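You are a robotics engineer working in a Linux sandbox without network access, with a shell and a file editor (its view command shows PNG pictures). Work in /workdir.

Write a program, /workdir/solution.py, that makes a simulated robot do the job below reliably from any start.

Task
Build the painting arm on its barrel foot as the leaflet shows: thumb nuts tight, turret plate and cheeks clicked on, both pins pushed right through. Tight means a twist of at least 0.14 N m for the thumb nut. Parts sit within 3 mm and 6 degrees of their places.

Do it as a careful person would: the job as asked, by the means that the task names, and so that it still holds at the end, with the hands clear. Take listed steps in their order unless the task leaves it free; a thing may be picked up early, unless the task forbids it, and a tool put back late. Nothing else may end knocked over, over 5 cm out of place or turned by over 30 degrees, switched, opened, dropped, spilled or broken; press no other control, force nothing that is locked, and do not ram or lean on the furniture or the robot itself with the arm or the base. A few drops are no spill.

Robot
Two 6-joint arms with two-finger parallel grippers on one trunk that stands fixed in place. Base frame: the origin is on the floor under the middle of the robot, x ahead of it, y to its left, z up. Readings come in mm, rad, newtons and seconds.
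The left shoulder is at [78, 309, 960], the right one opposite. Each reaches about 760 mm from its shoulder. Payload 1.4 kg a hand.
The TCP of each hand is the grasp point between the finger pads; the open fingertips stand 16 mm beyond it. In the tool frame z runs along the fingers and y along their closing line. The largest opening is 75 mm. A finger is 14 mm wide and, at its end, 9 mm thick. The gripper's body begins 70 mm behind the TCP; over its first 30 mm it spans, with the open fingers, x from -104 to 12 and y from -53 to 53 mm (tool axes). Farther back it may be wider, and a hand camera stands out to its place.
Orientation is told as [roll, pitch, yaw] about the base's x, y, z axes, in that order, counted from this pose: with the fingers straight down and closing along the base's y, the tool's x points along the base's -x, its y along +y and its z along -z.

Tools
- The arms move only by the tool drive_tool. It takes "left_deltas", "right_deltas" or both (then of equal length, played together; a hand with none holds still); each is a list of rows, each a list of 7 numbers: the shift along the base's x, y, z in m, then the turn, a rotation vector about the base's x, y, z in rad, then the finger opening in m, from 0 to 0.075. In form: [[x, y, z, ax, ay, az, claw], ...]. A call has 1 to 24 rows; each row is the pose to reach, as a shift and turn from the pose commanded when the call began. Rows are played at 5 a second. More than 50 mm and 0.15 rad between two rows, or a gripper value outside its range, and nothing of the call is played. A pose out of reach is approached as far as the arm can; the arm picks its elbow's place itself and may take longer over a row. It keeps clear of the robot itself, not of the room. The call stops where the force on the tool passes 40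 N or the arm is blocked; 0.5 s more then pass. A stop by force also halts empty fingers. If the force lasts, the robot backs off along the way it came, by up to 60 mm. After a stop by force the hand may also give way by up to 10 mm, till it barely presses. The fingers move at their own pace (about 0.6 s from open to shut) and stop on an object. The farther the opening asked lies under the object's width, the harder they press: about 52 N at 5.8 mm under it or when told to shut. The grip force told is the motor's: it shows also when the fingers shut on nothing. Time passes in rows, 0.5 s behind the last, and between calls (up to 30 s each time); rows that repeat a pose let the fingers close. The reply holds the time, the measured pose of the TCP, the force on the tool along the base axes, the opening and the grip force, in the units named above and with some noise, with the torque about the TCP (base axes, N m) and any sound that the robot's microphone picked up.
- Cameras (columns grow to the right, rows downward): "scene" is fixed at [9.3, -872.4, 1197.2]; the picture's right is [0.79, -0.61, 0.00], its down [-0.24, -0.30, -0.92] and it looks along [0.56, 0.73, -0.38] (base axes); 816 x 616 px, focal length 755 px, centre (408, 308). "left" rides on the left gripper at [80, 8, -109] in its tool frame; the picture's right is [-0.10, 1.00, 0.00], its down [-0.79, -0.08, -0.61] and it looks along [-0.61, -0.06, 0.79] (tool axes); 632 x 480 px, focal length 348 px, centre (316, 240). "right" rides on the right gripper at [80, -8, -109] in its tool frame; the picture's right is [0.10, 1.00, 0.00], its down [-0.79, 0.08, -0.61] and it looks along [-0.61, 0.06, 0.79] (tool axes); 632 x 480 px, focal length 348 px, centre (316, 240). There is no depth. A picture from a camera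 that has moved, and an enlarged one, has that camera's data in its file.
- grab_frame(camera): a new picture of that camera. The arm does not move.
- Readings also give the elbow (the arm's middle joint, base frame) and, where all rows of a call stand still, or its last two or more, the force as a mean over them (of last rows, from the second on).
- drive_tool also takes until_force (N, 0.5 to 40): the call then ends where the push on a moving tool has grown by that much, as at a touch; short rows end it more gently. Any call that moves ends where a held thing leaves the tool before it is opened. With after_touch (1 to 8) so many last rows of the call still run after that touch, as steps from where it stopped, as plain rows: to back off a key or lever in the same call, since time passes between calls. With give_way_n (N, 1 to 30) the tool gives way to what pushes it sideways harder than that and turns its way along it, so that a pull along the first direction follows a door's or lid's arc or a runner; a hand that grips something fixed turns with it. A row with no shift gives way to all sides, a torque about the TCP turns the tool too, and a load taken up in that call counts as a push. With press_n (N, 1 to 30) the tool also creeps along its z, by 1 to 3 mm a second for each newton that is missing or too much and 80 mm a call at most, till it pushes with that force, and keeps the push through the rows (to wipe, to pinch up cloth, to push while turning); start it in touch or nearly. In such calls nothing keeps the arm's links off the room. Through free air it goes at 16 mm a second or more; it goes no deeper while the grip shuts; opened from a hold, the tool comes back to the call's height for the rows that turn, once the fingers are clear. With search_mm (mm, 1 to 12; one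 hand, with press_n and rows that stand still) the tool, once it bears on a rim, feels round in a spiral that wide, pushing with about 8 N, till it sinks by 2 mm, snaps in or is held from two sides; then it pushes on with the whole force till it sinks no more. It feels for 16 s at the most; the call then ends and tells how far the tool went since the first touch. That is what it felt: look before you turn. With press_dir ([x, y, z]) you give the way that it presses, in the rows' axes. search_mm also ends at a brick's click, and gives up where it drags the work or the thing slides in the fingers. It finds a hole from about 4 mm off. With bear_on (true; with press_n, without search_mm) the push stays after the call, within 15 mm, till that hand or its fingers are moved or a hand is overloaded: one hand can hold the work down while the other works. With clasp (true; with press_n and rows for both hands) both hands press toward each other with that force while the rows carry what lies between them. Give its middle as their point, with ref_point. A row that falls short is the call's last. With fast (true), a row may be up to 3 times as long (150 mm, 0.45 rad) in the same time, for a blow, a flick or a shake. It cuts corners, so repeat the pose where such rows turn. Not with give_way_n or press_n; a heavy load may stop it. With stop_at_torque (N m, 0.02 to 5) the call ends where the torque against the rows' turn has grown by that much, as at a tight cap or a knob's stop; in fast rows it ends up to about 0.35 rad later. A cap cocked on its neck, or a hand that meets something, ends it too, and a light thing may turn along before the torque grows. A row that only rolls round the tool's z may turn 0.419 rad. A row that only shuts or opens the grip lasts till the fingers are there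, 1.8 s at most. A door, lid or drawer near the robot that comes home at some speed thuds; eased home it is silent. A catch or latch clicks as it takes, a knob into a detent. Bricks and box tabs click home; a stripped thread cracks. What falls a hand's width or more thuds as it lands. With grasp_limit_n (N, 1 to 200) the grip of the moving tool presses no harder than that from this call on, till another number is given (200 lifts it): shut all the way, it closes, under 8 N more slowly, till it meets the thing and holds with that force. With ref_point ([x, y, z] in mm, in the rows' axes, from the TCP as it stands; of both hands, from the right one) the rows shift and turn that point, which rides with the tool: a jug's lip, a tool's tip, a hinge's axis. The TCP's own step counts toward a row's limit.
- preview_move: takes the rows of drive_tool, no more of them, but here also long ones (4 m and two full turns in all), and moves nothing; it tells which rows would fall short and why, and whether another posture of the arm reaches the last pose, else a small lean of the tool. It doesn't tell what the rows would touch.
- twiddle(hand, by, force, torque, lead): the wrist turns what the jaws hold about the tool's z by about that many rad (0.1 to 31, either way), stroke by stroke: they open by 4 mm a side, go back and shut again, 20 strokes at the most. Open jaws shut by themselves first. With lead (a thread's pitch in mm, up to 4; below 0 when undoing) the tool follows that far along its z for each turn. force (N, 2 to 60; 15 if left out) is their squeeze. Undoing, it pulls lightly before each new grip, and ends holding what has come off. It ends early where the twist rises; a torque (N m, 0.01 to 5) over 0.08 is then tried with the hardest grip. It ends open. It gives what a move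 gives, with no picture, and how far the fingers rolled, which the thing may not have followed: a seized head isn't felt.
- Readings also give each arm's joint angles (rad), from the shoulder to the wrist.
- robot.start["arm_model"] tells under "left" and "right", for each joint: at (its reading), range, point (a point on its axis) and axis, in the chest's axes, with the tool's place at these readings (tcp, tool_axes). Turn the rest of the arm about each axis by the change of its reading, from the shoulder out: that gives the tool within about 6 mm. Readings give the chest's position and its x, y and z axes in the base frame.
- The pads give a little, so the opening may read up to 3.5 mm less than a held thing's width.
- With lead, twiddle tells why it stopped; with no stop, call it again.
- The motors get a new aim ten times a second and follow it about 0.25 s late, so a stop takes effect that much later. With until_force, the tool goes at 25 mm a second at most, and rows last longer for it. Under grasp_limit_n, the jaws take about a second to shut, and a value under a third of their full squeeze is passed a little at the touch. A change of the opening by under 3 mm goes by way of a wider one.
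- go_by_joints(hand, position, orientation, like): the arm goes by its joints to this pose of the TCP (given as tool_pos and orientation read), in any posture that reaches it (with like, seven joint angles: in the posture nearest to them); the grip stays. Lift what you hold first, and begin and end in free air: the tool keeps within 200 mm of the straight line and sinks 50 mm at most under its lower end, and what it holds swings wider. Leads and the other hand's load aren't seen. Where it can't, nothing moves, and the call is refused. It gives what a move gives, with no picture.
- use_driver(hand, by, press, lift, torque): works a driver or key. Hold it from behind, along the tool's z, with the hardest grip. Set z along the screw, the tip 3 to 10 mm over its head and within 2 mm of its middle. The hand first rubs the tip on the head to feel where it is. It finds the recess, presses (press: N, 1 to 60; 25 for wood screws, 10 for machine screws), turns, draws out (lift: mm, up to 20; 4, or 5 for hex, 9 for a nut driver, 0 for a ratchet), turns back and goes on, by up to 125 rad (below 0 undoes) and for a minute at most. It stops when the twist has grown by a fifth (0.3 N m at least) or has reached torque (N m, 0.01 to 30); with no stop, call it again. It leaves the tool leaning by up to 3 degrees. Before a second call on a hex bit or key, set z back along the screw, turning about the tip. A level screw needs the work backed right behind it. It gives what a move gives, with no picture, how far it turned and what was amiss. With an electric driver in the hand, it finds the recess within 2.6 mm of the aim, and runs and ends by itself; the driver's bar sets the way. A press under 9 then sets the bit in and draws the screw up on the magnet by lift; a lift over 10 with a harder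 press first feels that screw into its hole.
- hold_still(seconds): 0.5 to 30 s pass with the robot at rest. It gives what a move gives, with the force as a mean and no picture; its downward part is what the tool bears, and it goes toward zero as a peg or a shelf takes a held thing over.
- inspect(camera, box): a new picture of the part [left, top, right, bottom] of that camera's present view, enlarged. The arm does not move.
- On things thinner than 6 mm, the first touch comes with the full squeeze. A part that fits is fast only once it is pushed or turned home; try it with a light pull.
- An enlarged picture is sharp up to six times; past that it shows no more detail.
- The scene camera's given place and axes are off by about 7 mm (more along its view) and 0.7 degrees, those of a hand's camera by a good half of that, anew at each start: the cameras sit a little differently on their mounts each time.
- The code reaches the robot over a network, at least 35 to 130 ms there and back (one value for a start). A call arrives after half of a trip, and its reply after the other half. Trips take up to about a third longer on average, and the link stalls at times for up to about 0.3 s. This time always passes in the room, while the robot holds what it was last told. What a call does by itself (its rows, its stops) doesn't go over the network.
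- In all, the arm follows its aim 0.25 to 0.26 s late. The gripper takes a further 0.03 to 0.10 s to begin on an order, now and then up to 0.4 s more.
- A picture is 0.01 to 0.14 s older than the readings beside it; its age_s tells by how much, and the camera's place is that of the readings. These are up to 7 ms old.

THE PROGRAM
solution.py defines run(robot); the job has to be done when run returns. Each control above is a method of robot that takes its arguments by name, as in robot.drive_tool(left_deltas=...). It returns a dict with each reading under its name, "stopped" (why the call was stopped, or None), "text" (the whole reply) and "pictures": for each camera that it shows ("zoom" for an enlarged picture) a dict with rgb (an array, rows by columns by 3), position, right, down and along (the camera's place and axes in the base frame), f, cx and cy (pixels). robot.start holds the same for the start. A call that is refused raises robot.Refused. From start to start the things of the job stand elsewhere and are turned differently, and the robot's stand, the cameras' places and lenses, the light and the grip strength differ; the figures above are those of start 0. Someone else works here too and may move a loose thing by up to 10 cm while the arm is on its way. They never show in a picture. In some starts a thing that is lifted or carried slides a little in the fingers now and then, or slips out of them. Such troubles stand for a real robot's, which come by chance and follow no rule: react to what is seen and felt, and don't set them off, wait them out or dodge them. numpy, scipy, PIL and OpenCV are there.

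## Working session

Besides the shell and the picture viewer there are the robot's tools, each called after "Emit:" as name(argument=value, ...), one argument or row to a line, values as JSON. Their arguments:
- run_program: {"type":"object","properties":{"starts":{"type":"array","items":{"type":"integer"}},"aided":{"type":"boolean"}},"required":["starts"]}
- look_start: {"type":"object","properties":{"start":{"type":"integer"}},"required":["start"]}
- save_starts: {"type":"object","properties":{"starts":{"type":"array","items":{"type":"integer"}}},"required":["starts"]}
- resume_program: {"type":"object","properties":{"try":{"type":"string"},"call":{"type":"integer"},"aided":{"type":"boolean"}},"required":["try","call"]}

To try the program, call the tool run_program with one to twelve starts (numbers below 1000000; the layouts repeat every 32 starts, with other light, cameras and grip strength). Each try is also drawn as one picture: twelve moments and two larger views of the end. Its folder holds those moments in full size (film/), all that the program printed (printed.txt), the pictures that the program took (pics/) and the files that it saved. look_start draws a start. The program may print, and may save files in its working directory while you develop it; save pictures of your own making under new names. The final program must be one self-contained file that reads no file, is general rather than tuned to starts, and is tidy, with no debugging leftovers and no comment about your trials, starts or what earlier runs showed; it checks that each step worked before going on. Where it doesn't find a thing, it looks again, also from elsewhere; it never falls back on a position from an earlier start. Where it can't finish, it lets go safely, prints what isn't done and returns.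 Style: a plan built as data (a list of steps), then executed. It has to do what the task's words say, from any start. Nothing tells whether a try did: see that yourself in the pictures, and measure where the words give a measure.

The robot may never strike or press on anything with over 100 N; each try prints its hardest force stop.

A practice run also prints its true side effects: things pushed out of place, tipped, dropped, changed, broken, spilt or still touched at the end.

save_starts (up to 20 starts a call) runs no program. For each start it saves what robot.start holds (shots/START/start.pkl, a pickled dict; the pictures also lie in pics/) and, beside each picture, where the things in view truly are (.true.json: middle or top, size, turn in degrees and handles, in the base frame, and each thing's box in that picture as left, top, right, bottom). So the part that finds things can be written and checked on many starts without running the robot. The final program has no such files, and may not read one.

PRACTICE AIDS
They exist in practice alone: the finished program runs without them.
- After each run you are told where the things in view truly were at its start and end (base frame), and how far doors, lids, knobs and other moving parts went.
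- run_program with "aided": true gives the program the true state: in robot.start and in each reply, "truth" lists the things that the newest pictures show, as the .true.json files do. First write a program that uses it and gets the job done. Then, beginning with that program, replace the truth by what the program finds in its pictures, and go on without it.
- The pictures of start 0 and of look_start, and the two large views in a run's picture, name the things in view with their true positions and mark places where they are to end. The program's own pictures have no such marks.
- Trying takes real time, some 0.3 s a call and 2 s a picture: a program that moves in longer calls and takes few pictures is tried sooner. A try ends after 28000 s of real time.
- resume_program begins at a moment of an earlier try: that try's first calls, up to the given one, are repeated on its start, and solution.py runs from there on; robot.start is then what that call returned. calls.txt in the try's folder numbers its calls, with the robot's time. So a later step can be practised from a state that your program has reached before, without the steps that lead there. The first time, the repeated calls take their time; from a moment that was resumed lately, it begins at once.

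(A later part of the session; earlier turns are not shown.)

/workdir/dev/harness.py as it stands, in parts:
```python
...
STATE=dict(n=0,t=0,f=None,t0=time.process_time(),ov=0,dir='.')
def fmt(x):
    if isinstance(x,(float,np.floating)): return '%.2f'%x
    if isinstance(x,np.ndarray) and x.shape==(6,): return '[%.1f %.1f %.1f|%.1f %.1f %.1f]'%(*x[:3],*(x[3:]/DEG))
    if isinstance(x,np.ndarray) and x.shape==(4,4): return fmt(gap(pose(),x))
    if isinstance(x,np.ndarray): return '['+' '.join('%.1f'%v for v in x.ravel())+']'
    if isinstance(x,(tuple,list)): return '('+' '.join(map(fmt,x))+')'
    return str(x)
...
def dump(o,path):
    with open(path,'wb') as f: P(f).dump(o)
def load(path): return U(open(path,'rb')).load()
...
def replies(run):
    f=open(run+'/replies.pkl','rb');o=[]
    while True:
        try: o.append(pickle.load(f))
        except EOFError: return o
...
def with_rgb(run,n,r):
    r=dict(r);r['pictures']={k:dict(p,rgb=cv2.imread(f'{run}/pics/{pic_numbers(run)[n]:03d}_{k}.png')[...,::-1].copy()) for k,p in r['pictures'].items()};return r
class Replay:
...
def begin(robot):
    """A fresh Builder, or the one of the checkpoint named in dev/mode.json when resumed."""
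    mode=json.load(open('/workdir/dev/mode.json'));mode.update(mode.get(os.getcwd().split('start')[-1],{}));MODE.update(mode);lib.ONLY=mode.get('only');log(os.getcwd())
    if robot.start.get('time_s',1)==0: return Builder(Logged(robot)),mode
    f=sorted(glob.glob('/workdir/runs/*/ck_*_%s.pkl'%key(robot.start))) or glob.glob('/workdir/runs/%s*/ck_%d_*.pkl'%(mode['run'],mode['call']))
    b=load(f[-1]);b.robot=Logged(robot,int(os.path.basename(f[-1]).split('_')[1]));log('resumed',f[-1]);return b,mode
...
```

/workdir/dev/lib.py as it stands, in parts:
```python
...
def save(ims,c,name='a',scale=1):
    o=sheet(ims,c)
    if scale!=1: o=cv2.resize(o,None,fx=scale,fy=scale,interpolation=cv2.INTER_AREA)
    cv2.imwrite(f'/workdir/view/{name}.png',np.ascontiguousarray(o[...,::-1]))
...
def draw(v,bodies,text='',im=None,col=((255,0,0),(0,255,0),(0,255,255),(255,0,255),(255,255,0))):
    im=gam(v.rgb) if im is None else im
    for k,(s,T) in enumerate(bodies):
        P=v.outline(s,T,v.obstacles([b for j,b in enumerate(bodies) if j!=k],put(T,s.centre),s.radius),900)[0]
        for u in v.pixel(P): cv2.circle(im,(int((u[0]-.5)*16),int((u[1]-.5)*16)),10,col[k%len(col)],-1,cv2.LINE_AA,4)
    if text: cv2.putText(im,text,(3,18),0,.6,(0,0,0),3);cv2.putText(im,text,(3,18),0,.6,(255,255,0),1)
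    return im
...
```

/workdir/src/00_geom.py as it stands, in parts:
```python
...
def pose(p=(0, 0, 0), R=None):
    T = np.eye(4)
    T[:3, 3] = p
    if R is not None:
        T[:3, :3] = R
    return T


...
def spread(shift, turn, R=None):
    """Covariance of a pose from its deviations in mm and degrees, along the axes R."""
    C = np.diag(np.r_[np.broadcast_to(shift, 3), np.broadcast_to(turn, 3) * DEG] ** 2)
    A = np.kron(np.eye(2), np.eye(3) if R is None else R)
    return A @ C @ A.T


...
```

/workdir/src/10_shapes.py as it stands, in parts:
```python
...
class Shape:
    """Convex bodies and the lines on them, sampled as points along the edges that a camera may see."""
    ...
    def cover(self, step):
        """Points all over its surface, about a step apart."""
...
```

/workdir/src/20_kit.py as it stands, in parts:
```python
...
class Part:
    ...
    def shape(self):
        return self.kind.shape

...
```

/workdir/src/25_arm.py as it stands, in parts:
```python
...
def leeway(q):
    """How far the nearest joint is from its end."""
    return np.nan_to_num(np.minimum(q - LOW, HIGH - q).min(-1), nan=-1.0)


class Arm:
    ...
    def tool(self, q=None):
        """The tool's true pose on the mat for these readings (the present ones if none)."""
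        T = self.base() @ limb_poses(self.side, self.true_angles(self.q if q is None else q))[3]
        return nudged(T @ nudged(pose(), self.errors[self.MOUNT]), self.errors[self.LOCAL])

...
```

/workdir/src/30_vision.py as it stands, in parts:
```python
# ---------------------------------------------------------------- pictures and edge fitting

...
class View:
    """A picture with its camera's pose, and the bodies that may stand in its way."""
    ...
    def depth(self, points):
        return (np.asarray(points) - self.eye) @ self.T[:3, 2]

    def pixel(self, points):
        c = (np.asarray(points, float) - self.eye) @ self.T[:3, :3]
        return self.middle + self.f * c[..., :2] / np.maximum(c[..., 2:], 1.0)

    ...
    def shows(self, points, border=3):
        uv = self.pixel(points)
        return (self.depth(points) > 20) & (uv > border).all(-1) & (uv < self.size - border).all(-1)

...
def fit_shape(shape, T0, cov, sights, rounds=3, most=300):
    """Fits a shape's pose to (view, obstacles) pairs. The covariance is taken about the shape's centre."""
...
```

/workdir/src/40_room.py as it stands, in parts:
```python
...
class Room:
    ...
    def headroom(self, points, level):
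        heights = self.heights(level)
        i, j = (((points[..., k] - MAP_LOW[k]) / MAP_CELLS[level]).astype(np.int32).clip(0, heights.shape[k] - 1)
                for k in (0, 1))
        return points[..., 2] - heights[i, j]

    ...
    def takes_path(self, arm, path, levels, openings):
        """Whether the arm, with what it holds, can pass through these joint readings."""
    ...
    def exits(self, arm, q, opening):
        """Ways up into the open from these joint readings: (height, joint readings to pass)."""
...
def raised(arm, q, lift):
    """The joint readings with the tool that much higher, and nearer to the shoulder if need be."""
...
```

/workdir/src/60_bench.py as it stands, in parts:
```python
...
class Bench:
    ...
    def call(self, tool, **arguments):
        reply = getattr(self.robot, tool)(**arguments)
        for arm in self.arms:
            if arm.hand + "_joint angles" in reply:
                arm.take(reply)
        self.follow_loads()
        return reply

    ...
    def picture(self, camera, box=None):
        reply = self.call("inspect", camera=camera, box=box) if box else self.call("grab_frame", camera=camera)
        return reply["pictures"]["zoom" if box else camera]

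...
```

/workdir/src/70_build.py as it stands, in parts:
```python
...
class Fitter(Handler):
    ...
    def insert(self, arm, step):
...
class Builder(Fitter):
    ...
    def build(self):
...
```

```bash
cd /workdir; cat dev/truth.py | head -30; cat dev/t_plan.py; ls shots; cat > /tmp/st.py <<'E'
import json,glob,numpy as np,collections
rows=collections.defaultdict(list)
for s in range(16):
    th={}
    for f in glob.glob(f'/workdir/shots/{s}/pics/*.true.json'):
        for t in json.load(open(f))['things']: th[(t['name'],tuple(t['centre']))]=t
    o=[np.array(t['centre'][:2])+(35,-125) for t in th.values() if t['name']=='bridge plate'][0]
    for (n,c),t in th.items():
        if n in('base servo','battery','spacer','thumb nut','forearm','wrist block','wrist servo'):
            r=np.hypot(c[0]-60,abs(c[1])-300)
            rows[n].append('%d:(%d,%d)r%d/h%d-%d%s'%(s,c[0]-o[0],c[1]-o[1],r,t['foot_top_z'][0]-752,t['foot_top_z'][1]-752,'t%d'%t['tilt'] if t['tilt'] else ''))
for n,v in rows.items(): print(n,' '.join(v),'\n')
E
python /tmp/st.py
```

```text
import json,numpy as np
def truth(s):
    seen={}
    for c in ('scene','left','right'):
        for t in json.load(open(f'/workdir/shots/{s}/pics/000_{c}.true.json'))['things']:
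            seen[(t['name'],tuple(t['centre']))]=t
    return [seen[k] for k in sorted(seen)]
"""Plans the whole job offline with ideal moves."""
from harness import *
STATE['dir']='view'
class Ideal(Builder):
    def pick(s,part,move,lift):
        part.T=part.T@move.relabel;s.held=part;a=part.T@move.grasp;s.o+=' | %s c%.1f w%.0f t%.0f'%(move.arm.hand[0],move.cost,move.width,angle(a[:3,2],-EZ)/DEG);s.cost=max(s.cost,move.cost)
    def put_down(s,arm,rest): s.held.T=rest;s.o+=' @%d,%d'%tuple(rest[:2,3])
    def drag(s,part,move):
        a=part.T@move.grasp;s.o+=' | DRAG %s c%.1f t%.0f %s'%(move.arm.hand[0],move.cost,angle(a[:3,2],-EZ)/DEG,fmt(gap(part.T,move.rest)[:2]));part.T=move.rest
def ideal(old):
    b=Ideal(None);b.arms=old.arms;b.furniture=old.furniture;b.parts=[Part(p.kind,p.T,p.cov) for p in old.parts];b.fitted={'barrel':b.parts[0]}
    for arm in b.arms: arm.q=PARKED;arm.load=None
    return b
def plan(b,only=None):
    out=[];ok=True
    for phase in('ready','fit'):
        for st in PLAN:
            if phase=='ready' and st.home: continue
            t0=time.time();b.o='';b.cost=0;part=b.part_for(st) if phase=='fit' else b.rooms_to_come(st)[0];T0=part.T
            try:
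                if only and st.home: pass
                elif phase=='ready': b.make_ready(st)
                else:
                    for hop in range(6):
                        if b.advance(part,Planner(b.room(part),b.arms,st,b.goal(st))): break
                    else: raise Trouble('hops')
            except Trouble as e:
                b.o+=' NONE(%s) %s'%(e,fmt(T0));ok&=phase=='ready'
            if phase=='fit':
                if st.finish=='screw' and not only:
                    sw=Holds(b.room(part),b.arms,NUT).sweeps(b.goal(st));b.o+=' sweep %.0f'%(sw[0][2]/DEG) if sw else ' NONE sweep'
                part.T=b.goal(st);b.fitted[st.name]=part
            if b.o and (os.environ.get('ALL') or 'NONE' in b.o or not st.home and ('@' in b.o or 'DRAG' in b.o or b.cost>3.5)): out.append('  %s %-13s %.0fs'%(phase[0],st.name,time.time()-t0)+b.o)
    return ok,out
if __name__=='__main__':
    for s in map(int,sys.argv[1:]):
        b=ideal(load(f'dev/found_{s}.pkl'));ok,out=plan(b,os.environ.get('LOOSE'));print('start',s,-b.furniture[0][1][:2,3].round(),ok);print('\n'.join(out),flush=True)
0
1
10
11
12
13
14
15
2
3
4
5
6
7
8
9
base servo 0:(-133,346)r371/h-12-48 1:(-174,182)r237/h0-60 2:(-194,123)r310/h-12-48 3:(-173,72)r374/h0-60 4:(-194,-147)r274/h-12-48 5:(-34,301)r380/h0-60 6:(-75,353)r427/h-12-48 7:(32,346)r482/h-12-48 8:(-144,238)r306/h0-60 9:(26,385)r384/h-12-48 10:(-127,377)r273/h-12-48 11:(-202,-185)r148/h-12-48 12:(140,163)r668/h-12-48 13:(-153,62)r346/h0-60 14:(-196,113)r316/h-12-48 15:(-175,114)r265/h0-60 

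battery 0:(24,293)r535/h0-48 1:(-121,-39)r405/h0-48 2:(-141,318)r261/h0-48 3:(153,9)r697/h-12-5t90 4:(-119,-9)r406/h0-48 5:(-170,141)r350/h0-48 6:(-121,-88)r431/h0-48 7:(-29,-92)r447/h0-48 8:(-169,300)r284/h0-48 9:(-156,349)r198/h-12-36 10:(151,180)r578/h-12-36 11:(-152,-4)r275/h0-48 12:(-116,388)r385/h-12-36 13:(-126,-21)r387/h0-48 14:(-140,352)r260/h-12-36 15:(112,315)r515/h0-48 

spacer 0:(-163,-32)r374/h0-12 0:(-130,214)r416/h0-12 1:(152,139)r564/h-12-0 1:(-202,19)r308/h-12-0 2:(-197,-29)r296/h-12-0 2:(92,82)r562/h0-12 3:(-121,139)r396/h0-12 4:(32,302)r484/h0-12 4:(-121,120)r404/h0-12 5:(-110,107)r415/h0-12 5:(117,284)r530/h0-12 6:(-114,43)r466/h0-12 6:(132,323)r632/h-12-0 7:(-87,294)r368/h0-12 7:(-174,360)r276/h-12-0 8:(-118,-66)r433/h0-12 8:(-156,153)r311/h0-12 9:(165,138)r541/h-12-0 9:(-102,335)r249/h-12-0 10:(-191,244)r236/h-12-0 10:(51,330)r451/h-12-0 11:(-90,70)r371/h0-12 11:(170,263)r539/h-12-0 12:(-73,178)r462/h0-12 12:(-105,344)r395/h-12-0t180 13:(-129,184)r296/h0-12 13:(67,342)r468/h-12-0 14:(-35,313)r367/h0-12 14:(132,282)r536/h-12-0 15:(49,401)r472/h-12-0 15:(69,356)r479/h-12-0 

forearm 0:(-63,-406)r485/h-18-10t90 1:(149,-114)r595/h-12-17t90 2:(161,2)r612/h-21-44t11 3:(137,-242)r645/h-12-28t90 4:(184,-326)r639/h-12-27 5:(117,-241)r519/h-12-35t90 6:(140,-148)r656/h-12-15t90 7:(166,-184)r619/h-12-27 8:(-160,-280)r297/h0-39 9:(153,-49)r559/h-12-27 10:(-157,2)r346/h0-39 11:(75,-228)r426/h0-39 12:(-150,-23)r414/h0-39 13:(167,-235)r570/h-20-43t10 14:(-16,-412)r418/h-12-27 15:(-27,-252)r384/h0-39 

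wrist block 0:(175,46)r716/h-12-10 1:(158,60)r591/h-12-10 2:(139,-121)r553/h-12-25t14 3:(151,-362)r651/h-12-22t26 4:(178,-35)r662/h-12-10 5:(143,55)r597/h-12-21t24 6:(-206,-10)r409/h-12-20t90 7:(101,-92)r571/h0-22 8:(125,67)r604/h-12-31t22 9:(-145,-370)r218/h-12-28t19 10:(152,-369)r565/h-12-10 11:(169,-114)r525/h-12-10 12:(-56,-242)r444/h0-22 13:(130,-27)r593/h-12-28t20 14:(-153,-296)r252/h0-22 15:(141,97)r563/h-12-21t24 

wrist servo 0:(-32,-297)r478/h0-30 1:(-79,-228)r341/h0-30 2:(-115,-386)r317/h-12-18 3:(-69,-262)r438/h0-30 4:(-83,-346)r380/h0-30 5:(111,-104)r519/h0-30 6:(-41,-273)r459/h0-30 7:(-144,-12)r384/h0-30 8:(-167,-93)r378/h0-30 9:(72,-411)r437/h-12-18 10:(49,-182)r453/h0-30 11:(-117,-325)r266/h0-30 12:(-208,-204)r294/h-12-0t90 13:(44,-338)r446/h0-30 14:(-164,2)r341/h0-30 15:(-194,-121)r304/h-12-18 

thumb nut 0:(-98,265)r425/h0-13 0:(-56,315)r453/h0-13 1:(-95,205)r309/h0-13 1:(-34,382)r387/h-12-1 2:(-80,240)r340/h0-13 2:(-52,368)r348/h-12-1 3:(-80,240)r420/h0-13 3:(-71,333)r436/h-16-12t90 4:(-92,215)r384/h0-13 4:(-104,281)r353/h0-13 5:(-94,218)r358/h0-13 5:(-18,384)r382/h-12-1 6:(-80,240)r425/h0-13 6:(-80,290)r420/h0-13 7:(-80,240)r387/h0-13 7:(-73,332)r377/h-12-1 8:(-85,200)r369/h0-13 8:(-81,319)r374/h0-13 9:(-104,255)r251/h0-13 9:(-86,375)r273/h-12-1 10:(-80,240)r340/h0-13 10:(-80,290)r326/h0-13 11:(-53,258)r331/h0-13 11:(-60,311)r304/h0-13 12:(-80,240)r435/h0-13 12:(-79,276)r428/h0-13 13:(-83,203)r333/h0-13 13:(-100,390)r311/h-12-1 14:(-104,261)r310/h0-13 14:(24,384)r424/h-12-1 15:(-96,254)r304/h0-13 15:(-69,314)r336/h0-13 
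```

```bash
cd /workdir; cat > dev/rp.py <<'E'
"""state(run, call): the Builder replayed from the last checkpoint up to the first Trouble/divergence at or after that call."""
from harness import *
class Halt(BaseException): pass
def ck(run,call):
    run=glob.glob('/workdir/runs/'+run)[0]
    f=max((f for f in glob.glob(run+'/ck_*') if int(os.path.basename(f).split('_')[1])<=call),key=lambda f:int(os.path.basename(f).split('_')[1]))
    b=load(f);b.robot=Replay(run,int(os.path.basename(f).split('_')[1]));return b
def state(run,call):
    b=ck(run,call);lib.checkpoint=lambda *a:None;lib.show=lambda *a:None;lib.ONLY=None;lib.UPTO=None;old=lib.log
    def lg(*a):
        old(*a)
        if a[0]=='TROUBLE' and STATE['n']>=call: raise Halt
    lib.log=lg
    try: b.build()
    except (Halt,SystemExit,KeyError) as e: print('halt',STATE['n'],repr(e))
    lib.log=old
    return b
E
cat > /tmp/a.py <<'E'
import sys;sys.path.insert(0,'/workdir/dev')
from rp import *
b=state('021_start13',1148)
dump(b,'/tmp/s13.pkl')
arm=b.arms[0];print(arm.q,leeway(arm.q),fmt(arm.load.T),fmt(arm.tool()))
room=b.room(arm.load)
print([e[0] for e in room.exits(arm,arm.q,arm.width)])
for lift in(30,60,100,150,220):
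    up=raised(arm,arm.q,lift);print(lift,None if up is None else fmt(arm.tool(up)), up is not None and room.takes_path(arm,np.array([up]),WIDE,[arm.width]))
    if up is not None:
        P=put(arm.tool(up)@arm.load.in_hand,arm.load.shape.cover(4));print('  load',room.headroom(P,0).min(),room.headroom(P,4).min(),P.max(0))
E
python /tmp/a.py
```

```text
halt 1148 Halt()
[ 0.05  1.    0.85  0.98  1.39 -0.35] 0.559 [154.1 -241.5 89.4|9.5 6.3 115.9] [127.2 -255.0 99.0|-34.6 156.0 12.0]
[0]
30 [127.2 -255.0 129.0|-34.6 156.0 12.0] False
  load -12.759707519243477 -48.953425475786446 [ 239.12 -196.68  140.55]
60 [127.2 -255.0 159.0|-34.6 156.0 12.0] False
  load 17.23497273965141 -18.958745216891558 [ 239.11 -196.68  170.54]
100 [97.3 -256.8 199.0|-34.6 156.0 12.0] True
  load 132.09807288039713 98.17553165999985 [ 209.18 -198.53  210.55]
150 [37.4 -260.5 249.0|-34.6 156.0 12.0] True
  load 209.01406723861476 171.4536410380179 [ 149.29 -202.22  260.55]
220 [-92.3 -268.5 319.0|-34.6 156.0 12.0] True
  load 278.7081767299282 223.0564784689891 [  19.54 -210.23  330.55]
```

```bash
cd /workdir; cat dev/t_leaf.py; cat > /tmp/a.py <<'E'
import sys;sys.path.insert(0,'/workdir/dev')
from harness import *
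ims=[cv2.imread(f'/workdir/shots/{s}/pics/000_scene.png')[...,::-1] for s in range(16)]
save(ims,4,'a',0.62)
E
python /tmp/a.py
```

```text
from harness import *
ims=[]
for s in (0,1,3,9,12,13):
    b=load(f'dev/found_{s}.pkl');v=b.scene;im=gam(v.rgb).copy()
    for x,c in((190,(255,0,0)),(220,(0,200,0)),(250,(0,0,255)),(-214.75,(255,0,255))):
        u=v.pixel([(x,y,TABLE) for y in range(-500,501,100)]).astype(int)
        for p in u: cv2.circle(im,tuple(map(int,p)),2,c,-1)
        cv2.polylines(im,[u.astype(np.int32)],False,c,1)
    ims.append(im[60:,150:])
save(ims,3,'a',0.9)
```

View /workdir/view/a.png

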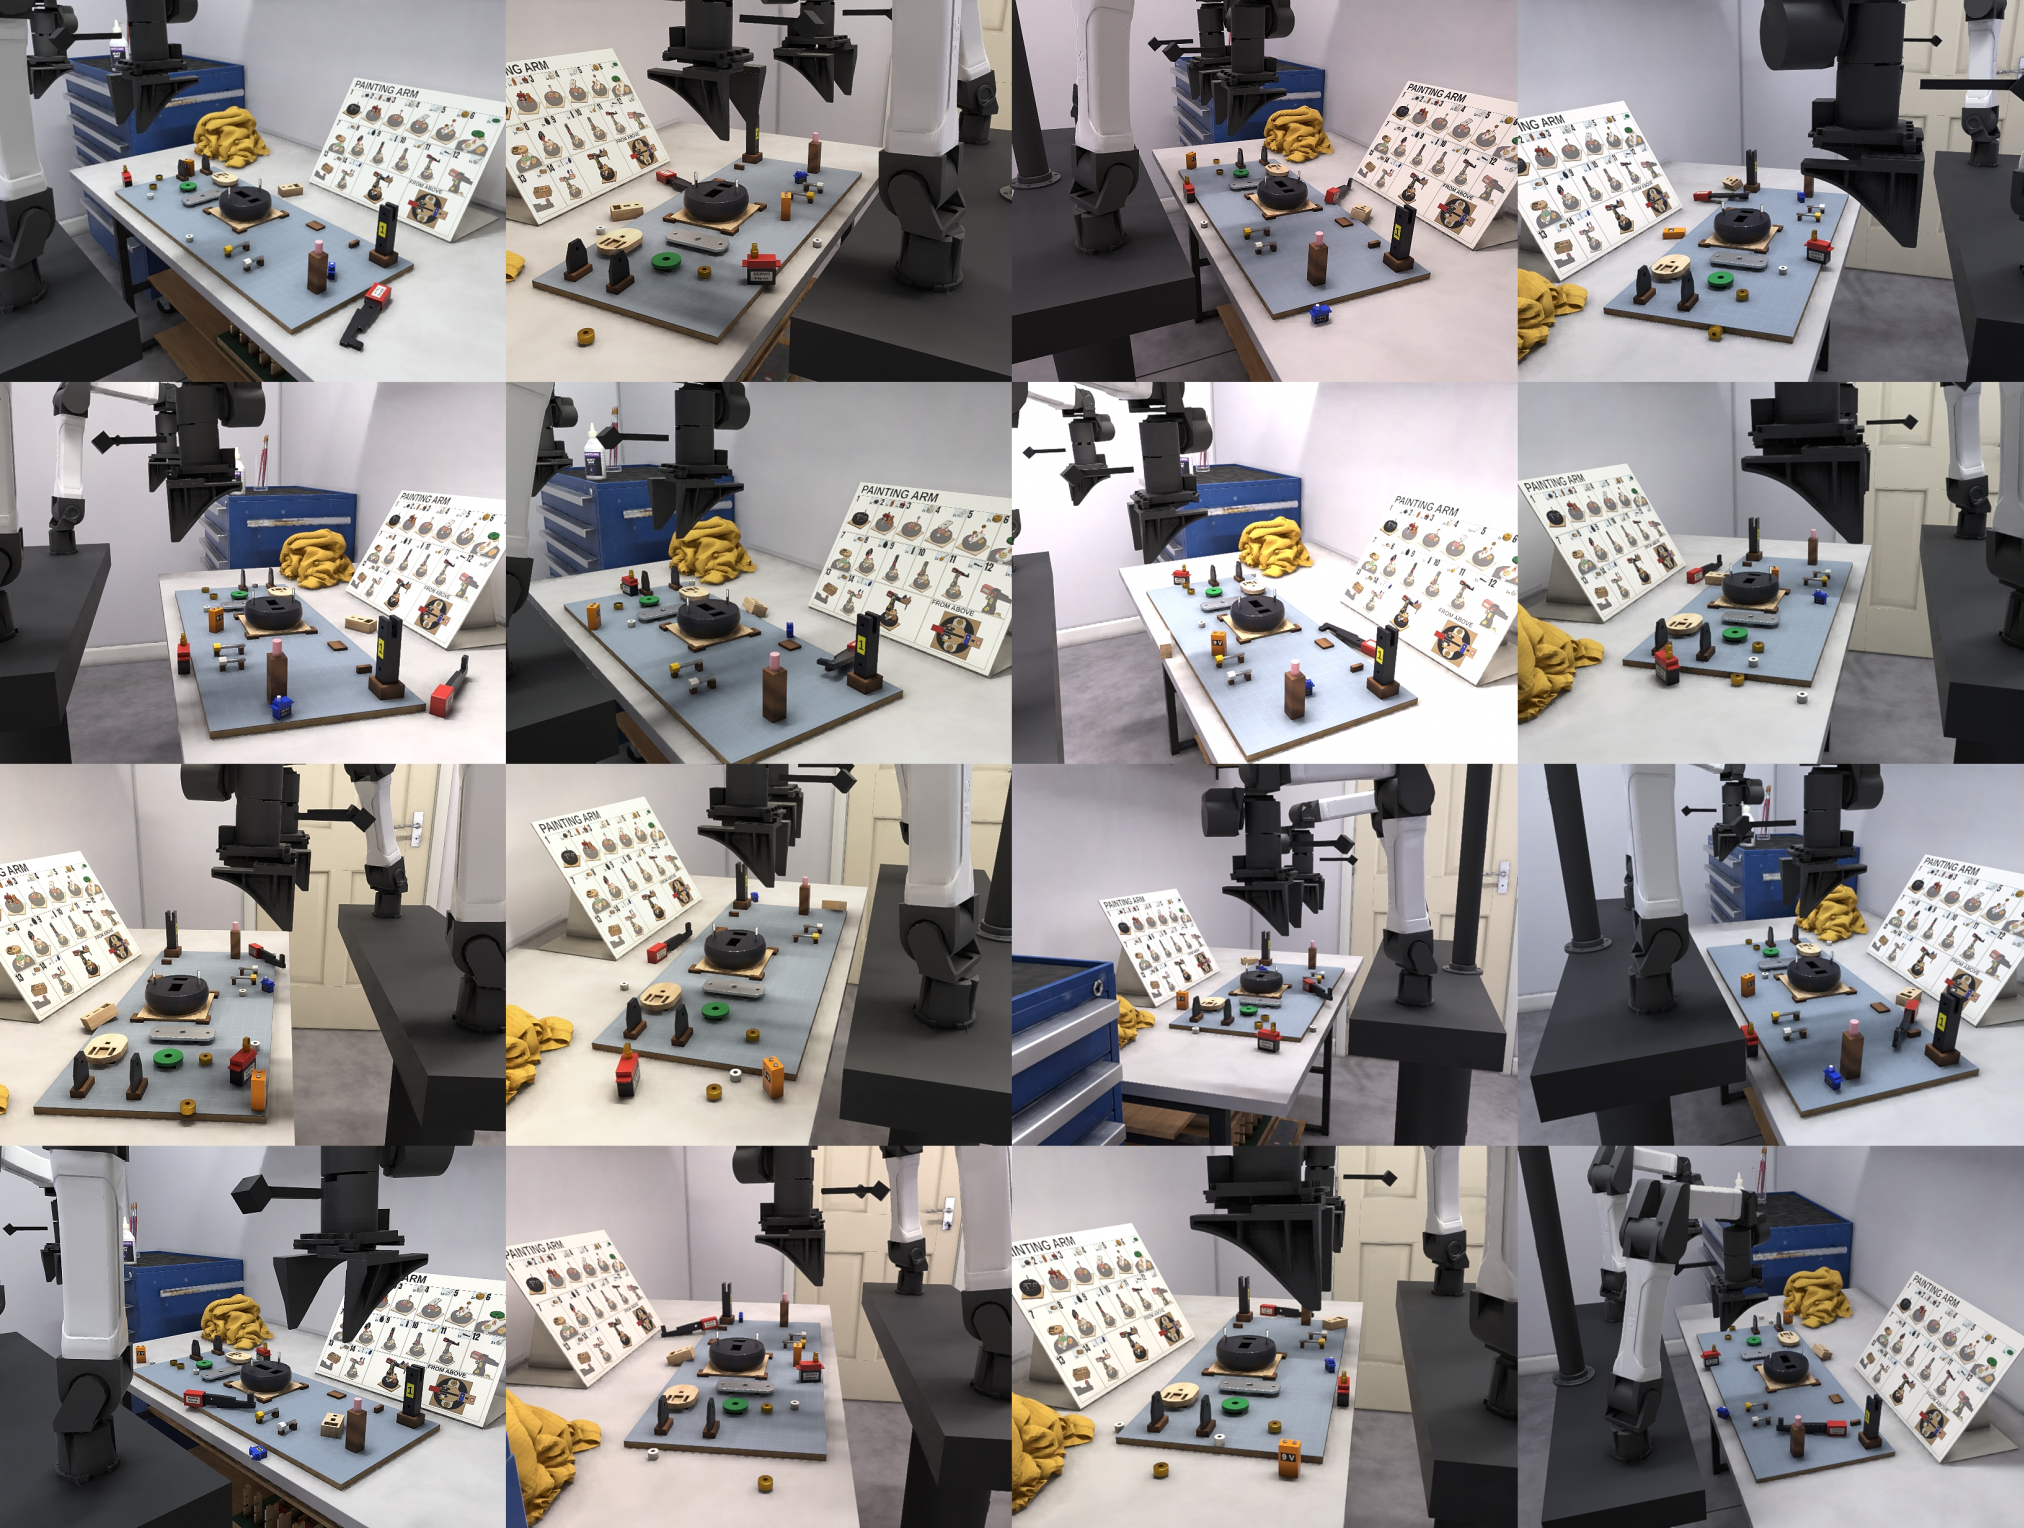

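```bash
cd /workdir; cat > /tmp/a.py <<'E'
import sys;sys.path.insert(0,'/workdir/dev')
from rp import *
ims=[]
for run,call in (('021_start9',53),('021_start15',142),('021_start1',237),('021_start13',234)):
    b=ck(run,call);R=replays=None
    lib.checkpoint=lambda *a:None;lib.ONLY=None;lib.UPTO=None
    got=[]
    def show(tag,views,bodies):
        for v in views:
            if v.rgb.shape[1]>700:
                for arm in b.arms:
                    C=arm.tool()@arm.mount
                    if v.shows(C[:3,3],60): got.append((v,arm.tool(),C,arm.mount))
        if len(got)>1 or STATE['n']>call+150: raise Halt
    lib.show=show
    try: b.build()
    except (Halt,SystemExit) as e: pass
    for v,T,C,m in got[:2]:
        cube=Shape([box(-12.5,12.5,-12.5,12.5,-25,0)])
        im=draw(v,[(LENS,T)]);im=draw(v,[(cube,C)],im=im,col=((0,255,0),))
        u=v.pixel(C[:3,3]).astype(int);h=int(v.f*45/v.depth(C[:3,3]))
        im=np.pad(im,((300,300),(300,300),(0,0)))[u[1]+300-h:u[1]+300+h,u[0]+300-h:u[0]+300+h]
        ims.append(cv2.resize(im,(450,450)));print(run,fmt(m))
save(ims,4)
E
python /tmp/a.py
```

```text
Traceback (most recent call last):
  File "/tmp/a.py", line 24, in <module>
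    save(ims,4)
    ~~~~^^^^^^^
  File "/workdir/dev/lib.py", line 10, in save
    o=sheet(ims,c)
  File "/workdir/dev/lib.py", line 5, in sheet
    h=max(i.shape[0] for i in ims);w=max(i.shape[1] for i in ims);rows=(len(ims)+cols-1)//cols
ValueError: max() iterable argument is empty
```

```bash
cd /workdir; cat > /tmp/a.py <<'E'
import sys;sys.path.insert(0,'/workdir/dev')
from rp import *
ims=[]
for run in ('021_start9','021_start15','021_start1','021_start13'):
    b=ck(run,700);R=replays=replies('/workdir/runs/'+run);got=[]
    for n,name,k,r in R[:1100]:
        for arm in b.arms:
            if arm.hand+'_joint angles' in r: arm.q=np.delete(r[arm.hand+'_joint angles'],2)
        if name=='grab_frame' and k['camera']=='scene':
            for arm in b.arms:
                C=arm.tool()@arm.mount
                if b.scene.shows(C[:3,3],40): got.append((b.scene.depth(C[:3,3]),n,arm.tool(),C,arm.mount))
    got.sort(key=lambda g:g[0])
    for d,n,T,C,m in got[:1]+got[3:4]:
        v=View(with_rgb('/workdir/runs/'+run,n,R[n][3])['pictures']['scene'],b.scene.T)
        u=v.pixel(C[:3,3]);h=v.f*45/d;s=225/h
        im=cv2.warpAffine(v.rgb,np.array([[s,0,225-s*(u[0]-.5)],[0,s,225-s*(u[1]-.5)]]),(450,450),flags=cv2.INTER_CUBIC)
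        z=View(dict(rgb=im,f=v.f*s,cx=(v.middle[0]-u[0])*s+225.5,cy=(v.middle[1]-u[1])*s+225.5),v.T)
        cube=Shape([box(-12.5,12.5,-12.5,12.5,-25,0)])
        im=draw(z,[(LENS,T)]);im=draw(z,[(cube,C)],im=im,col=((0,255,0),))
        ims.append(im);print(run,int(d),fmt(m))
save(ims,4)
E
python /tmp/a.py
```

```text
021_start9 503 [75.3 6.7 -110.3|-28.2 -31.2 91.8]
021_start9 638 [75.3 6.7 -110.3|-28.2 -31.2 91.8]
021_start15 738 [76.6 -13.5 -112.8|-30.2 -27.3 81.4]
021_start15 738 [76.6 -13.5 -112.8|-30.2 -27.3 81.4]
021_start1 581 [86.1 6.4 -113.9|-28.1 -30.9 91.9]
021_start1 634 [86.1 6.4 -113.9|-28.1 -30.9 91.9]
021_start13 530 [84.8 9.5 -111.7|-28.4 -31.3 91.9]
021_start13 629 [84.8 9.5 -111.7|-28.4 -31.3 91.9]
```

View /workdir/view/a.png

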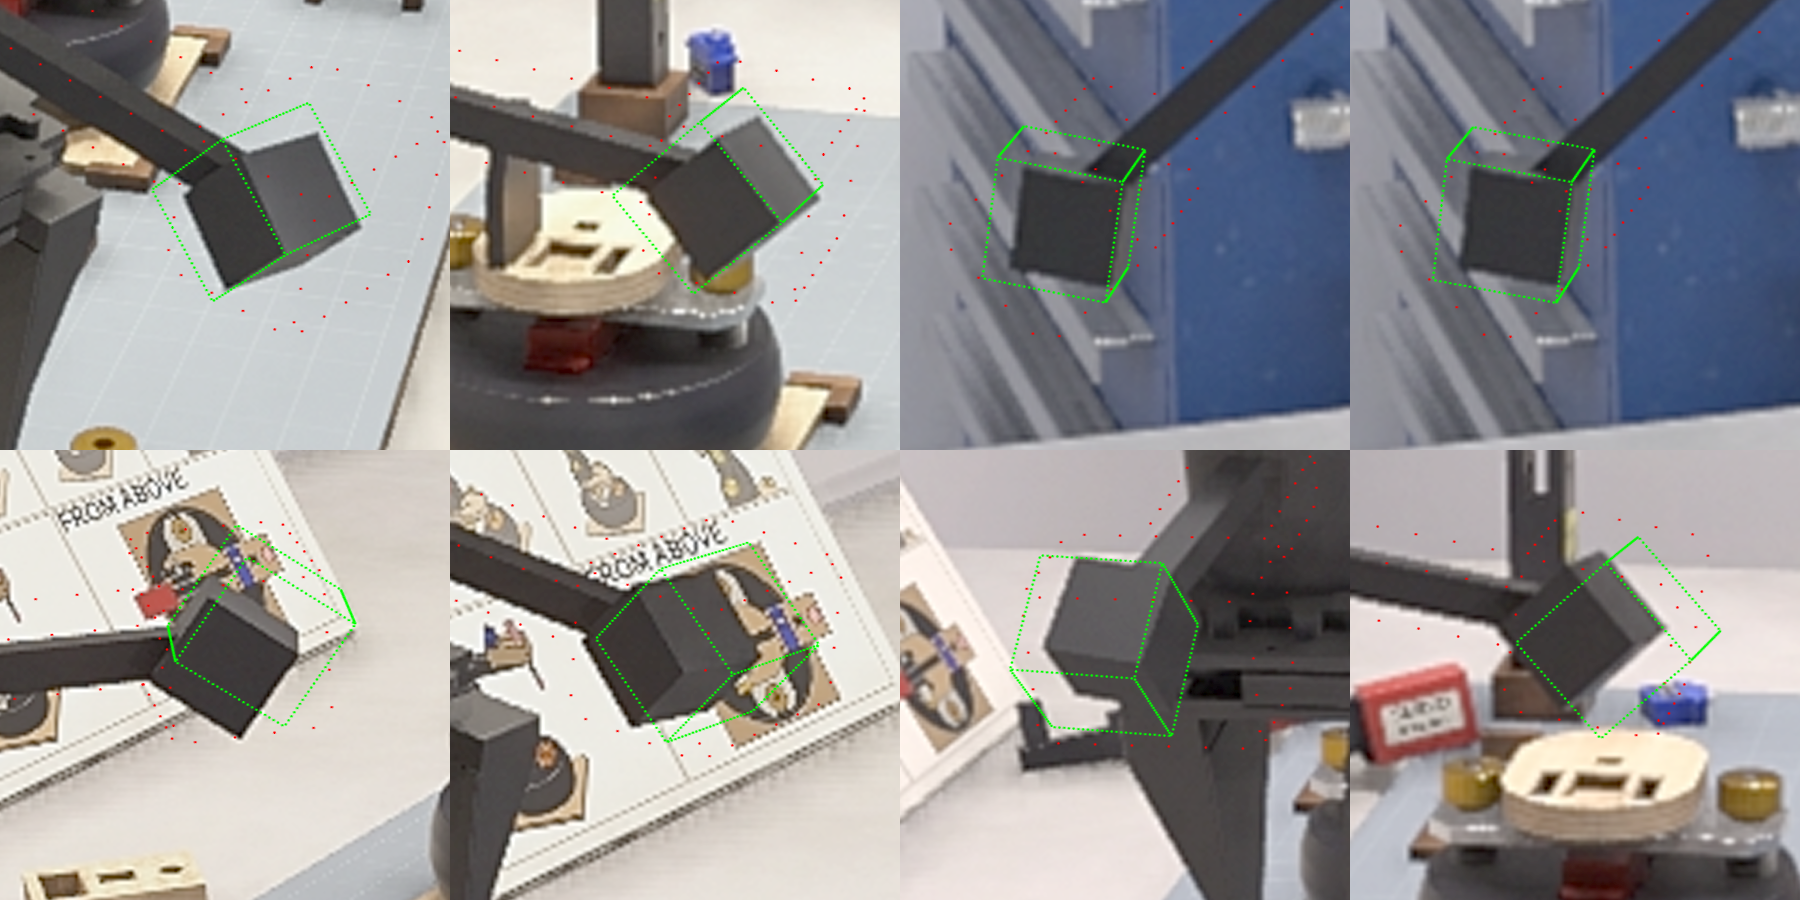

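```bash
cd /workdir; cat > /tmp/a.py <<'E'
import sys;sys.path.insert(0,'/workdir/dev')
from rp import *
V={'left':[],'right':[]}
for run in ('021_start9','021_start15','021_start1','021_start13'):
    b=ck(run,700);R=replies('/workdir/runs/'+run);got=[]
    for n,name,k,r in R[:1100]:
        for arm in b.arms:
            if arm.hand+'_joint angles' in r: arm.q=np.delete(r[arm.hand+'_joint angles'],2)
        if name=='grab_frame' and k['camera']=='scene':
            for arm in b.arms:
                C=arm.tool()@arm.mount
                if b.scene.shows(C[:3,3],40) and C[2,3]<220: V[arm.hand].append(View(with_rgb('/workdir/runs/'+run,n,r)['pictures']['scene'],inv(arm.tool())@b.scene.T))
for hand,s in(('left',1),('right',-1)):
    Rc=np.column_stack([(-.1*s,1,0),(-.79,-.08*s,-.61),(-.61,-.06*s,.79)]);u,_,v=np.linalg.svd(Rc);Rc=u@v
    for h in (9.5,10,10.5,11):
        cube=Shape([box(-h,h,-h,h,-h,h)]);T=pose(vec(80,8*s,-109)-11*Rc[:,2],Rc)
        f=fit_shape(cube,T,spread(2,1),[(v,[]) for v in V[hand]]);print(hand,len(V[hand]),h,fmt(f.T[:3,3]),fmt(gap(T,f.T)),'%.2f'%f.score)
E
python /tmp/a.py
```

```text
left 48 9.5 [86.1 8.3 -120.4] [-0.6 -0.3 -2.7|-2.2 2.3 4.5] 0.31
left 48 10 [85.9 8.7 -120.2] [-0.8 0.0 -2.5|-2.5 0.4 4.3] 0.40
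left 48 10.5 [85.8 8.6 -120.2] [-0.9 -0.0 -2.5|-2.0 -0.8 3.6] 0.39
left 48 11 [85.1 8.6 -120.0] [-1.6 -0.0 -2.3|-1.3 -2.7 0.9] 0.30
right 23 9.5 [85.9 -8.4 -120.4] [-0.8 0.3 -2.7|1.7 -0.6 -2.8] 0.39
right 23 10 [85.6 -8.7 -120.6] [-1.1 -0.0 -2.9|1.9 -0.3 -3.4] 0.46
right 23 10.5 [85.5 -8.9 -120.6] [-1.2 -0.2 -2.9|1.8 0.4 -3.5] 0.41
right 23 11 [85.2 -8.9 -120.4] [-1.5 -0.3 -2.7|1.1 1.4 -2.9] 0.30
```

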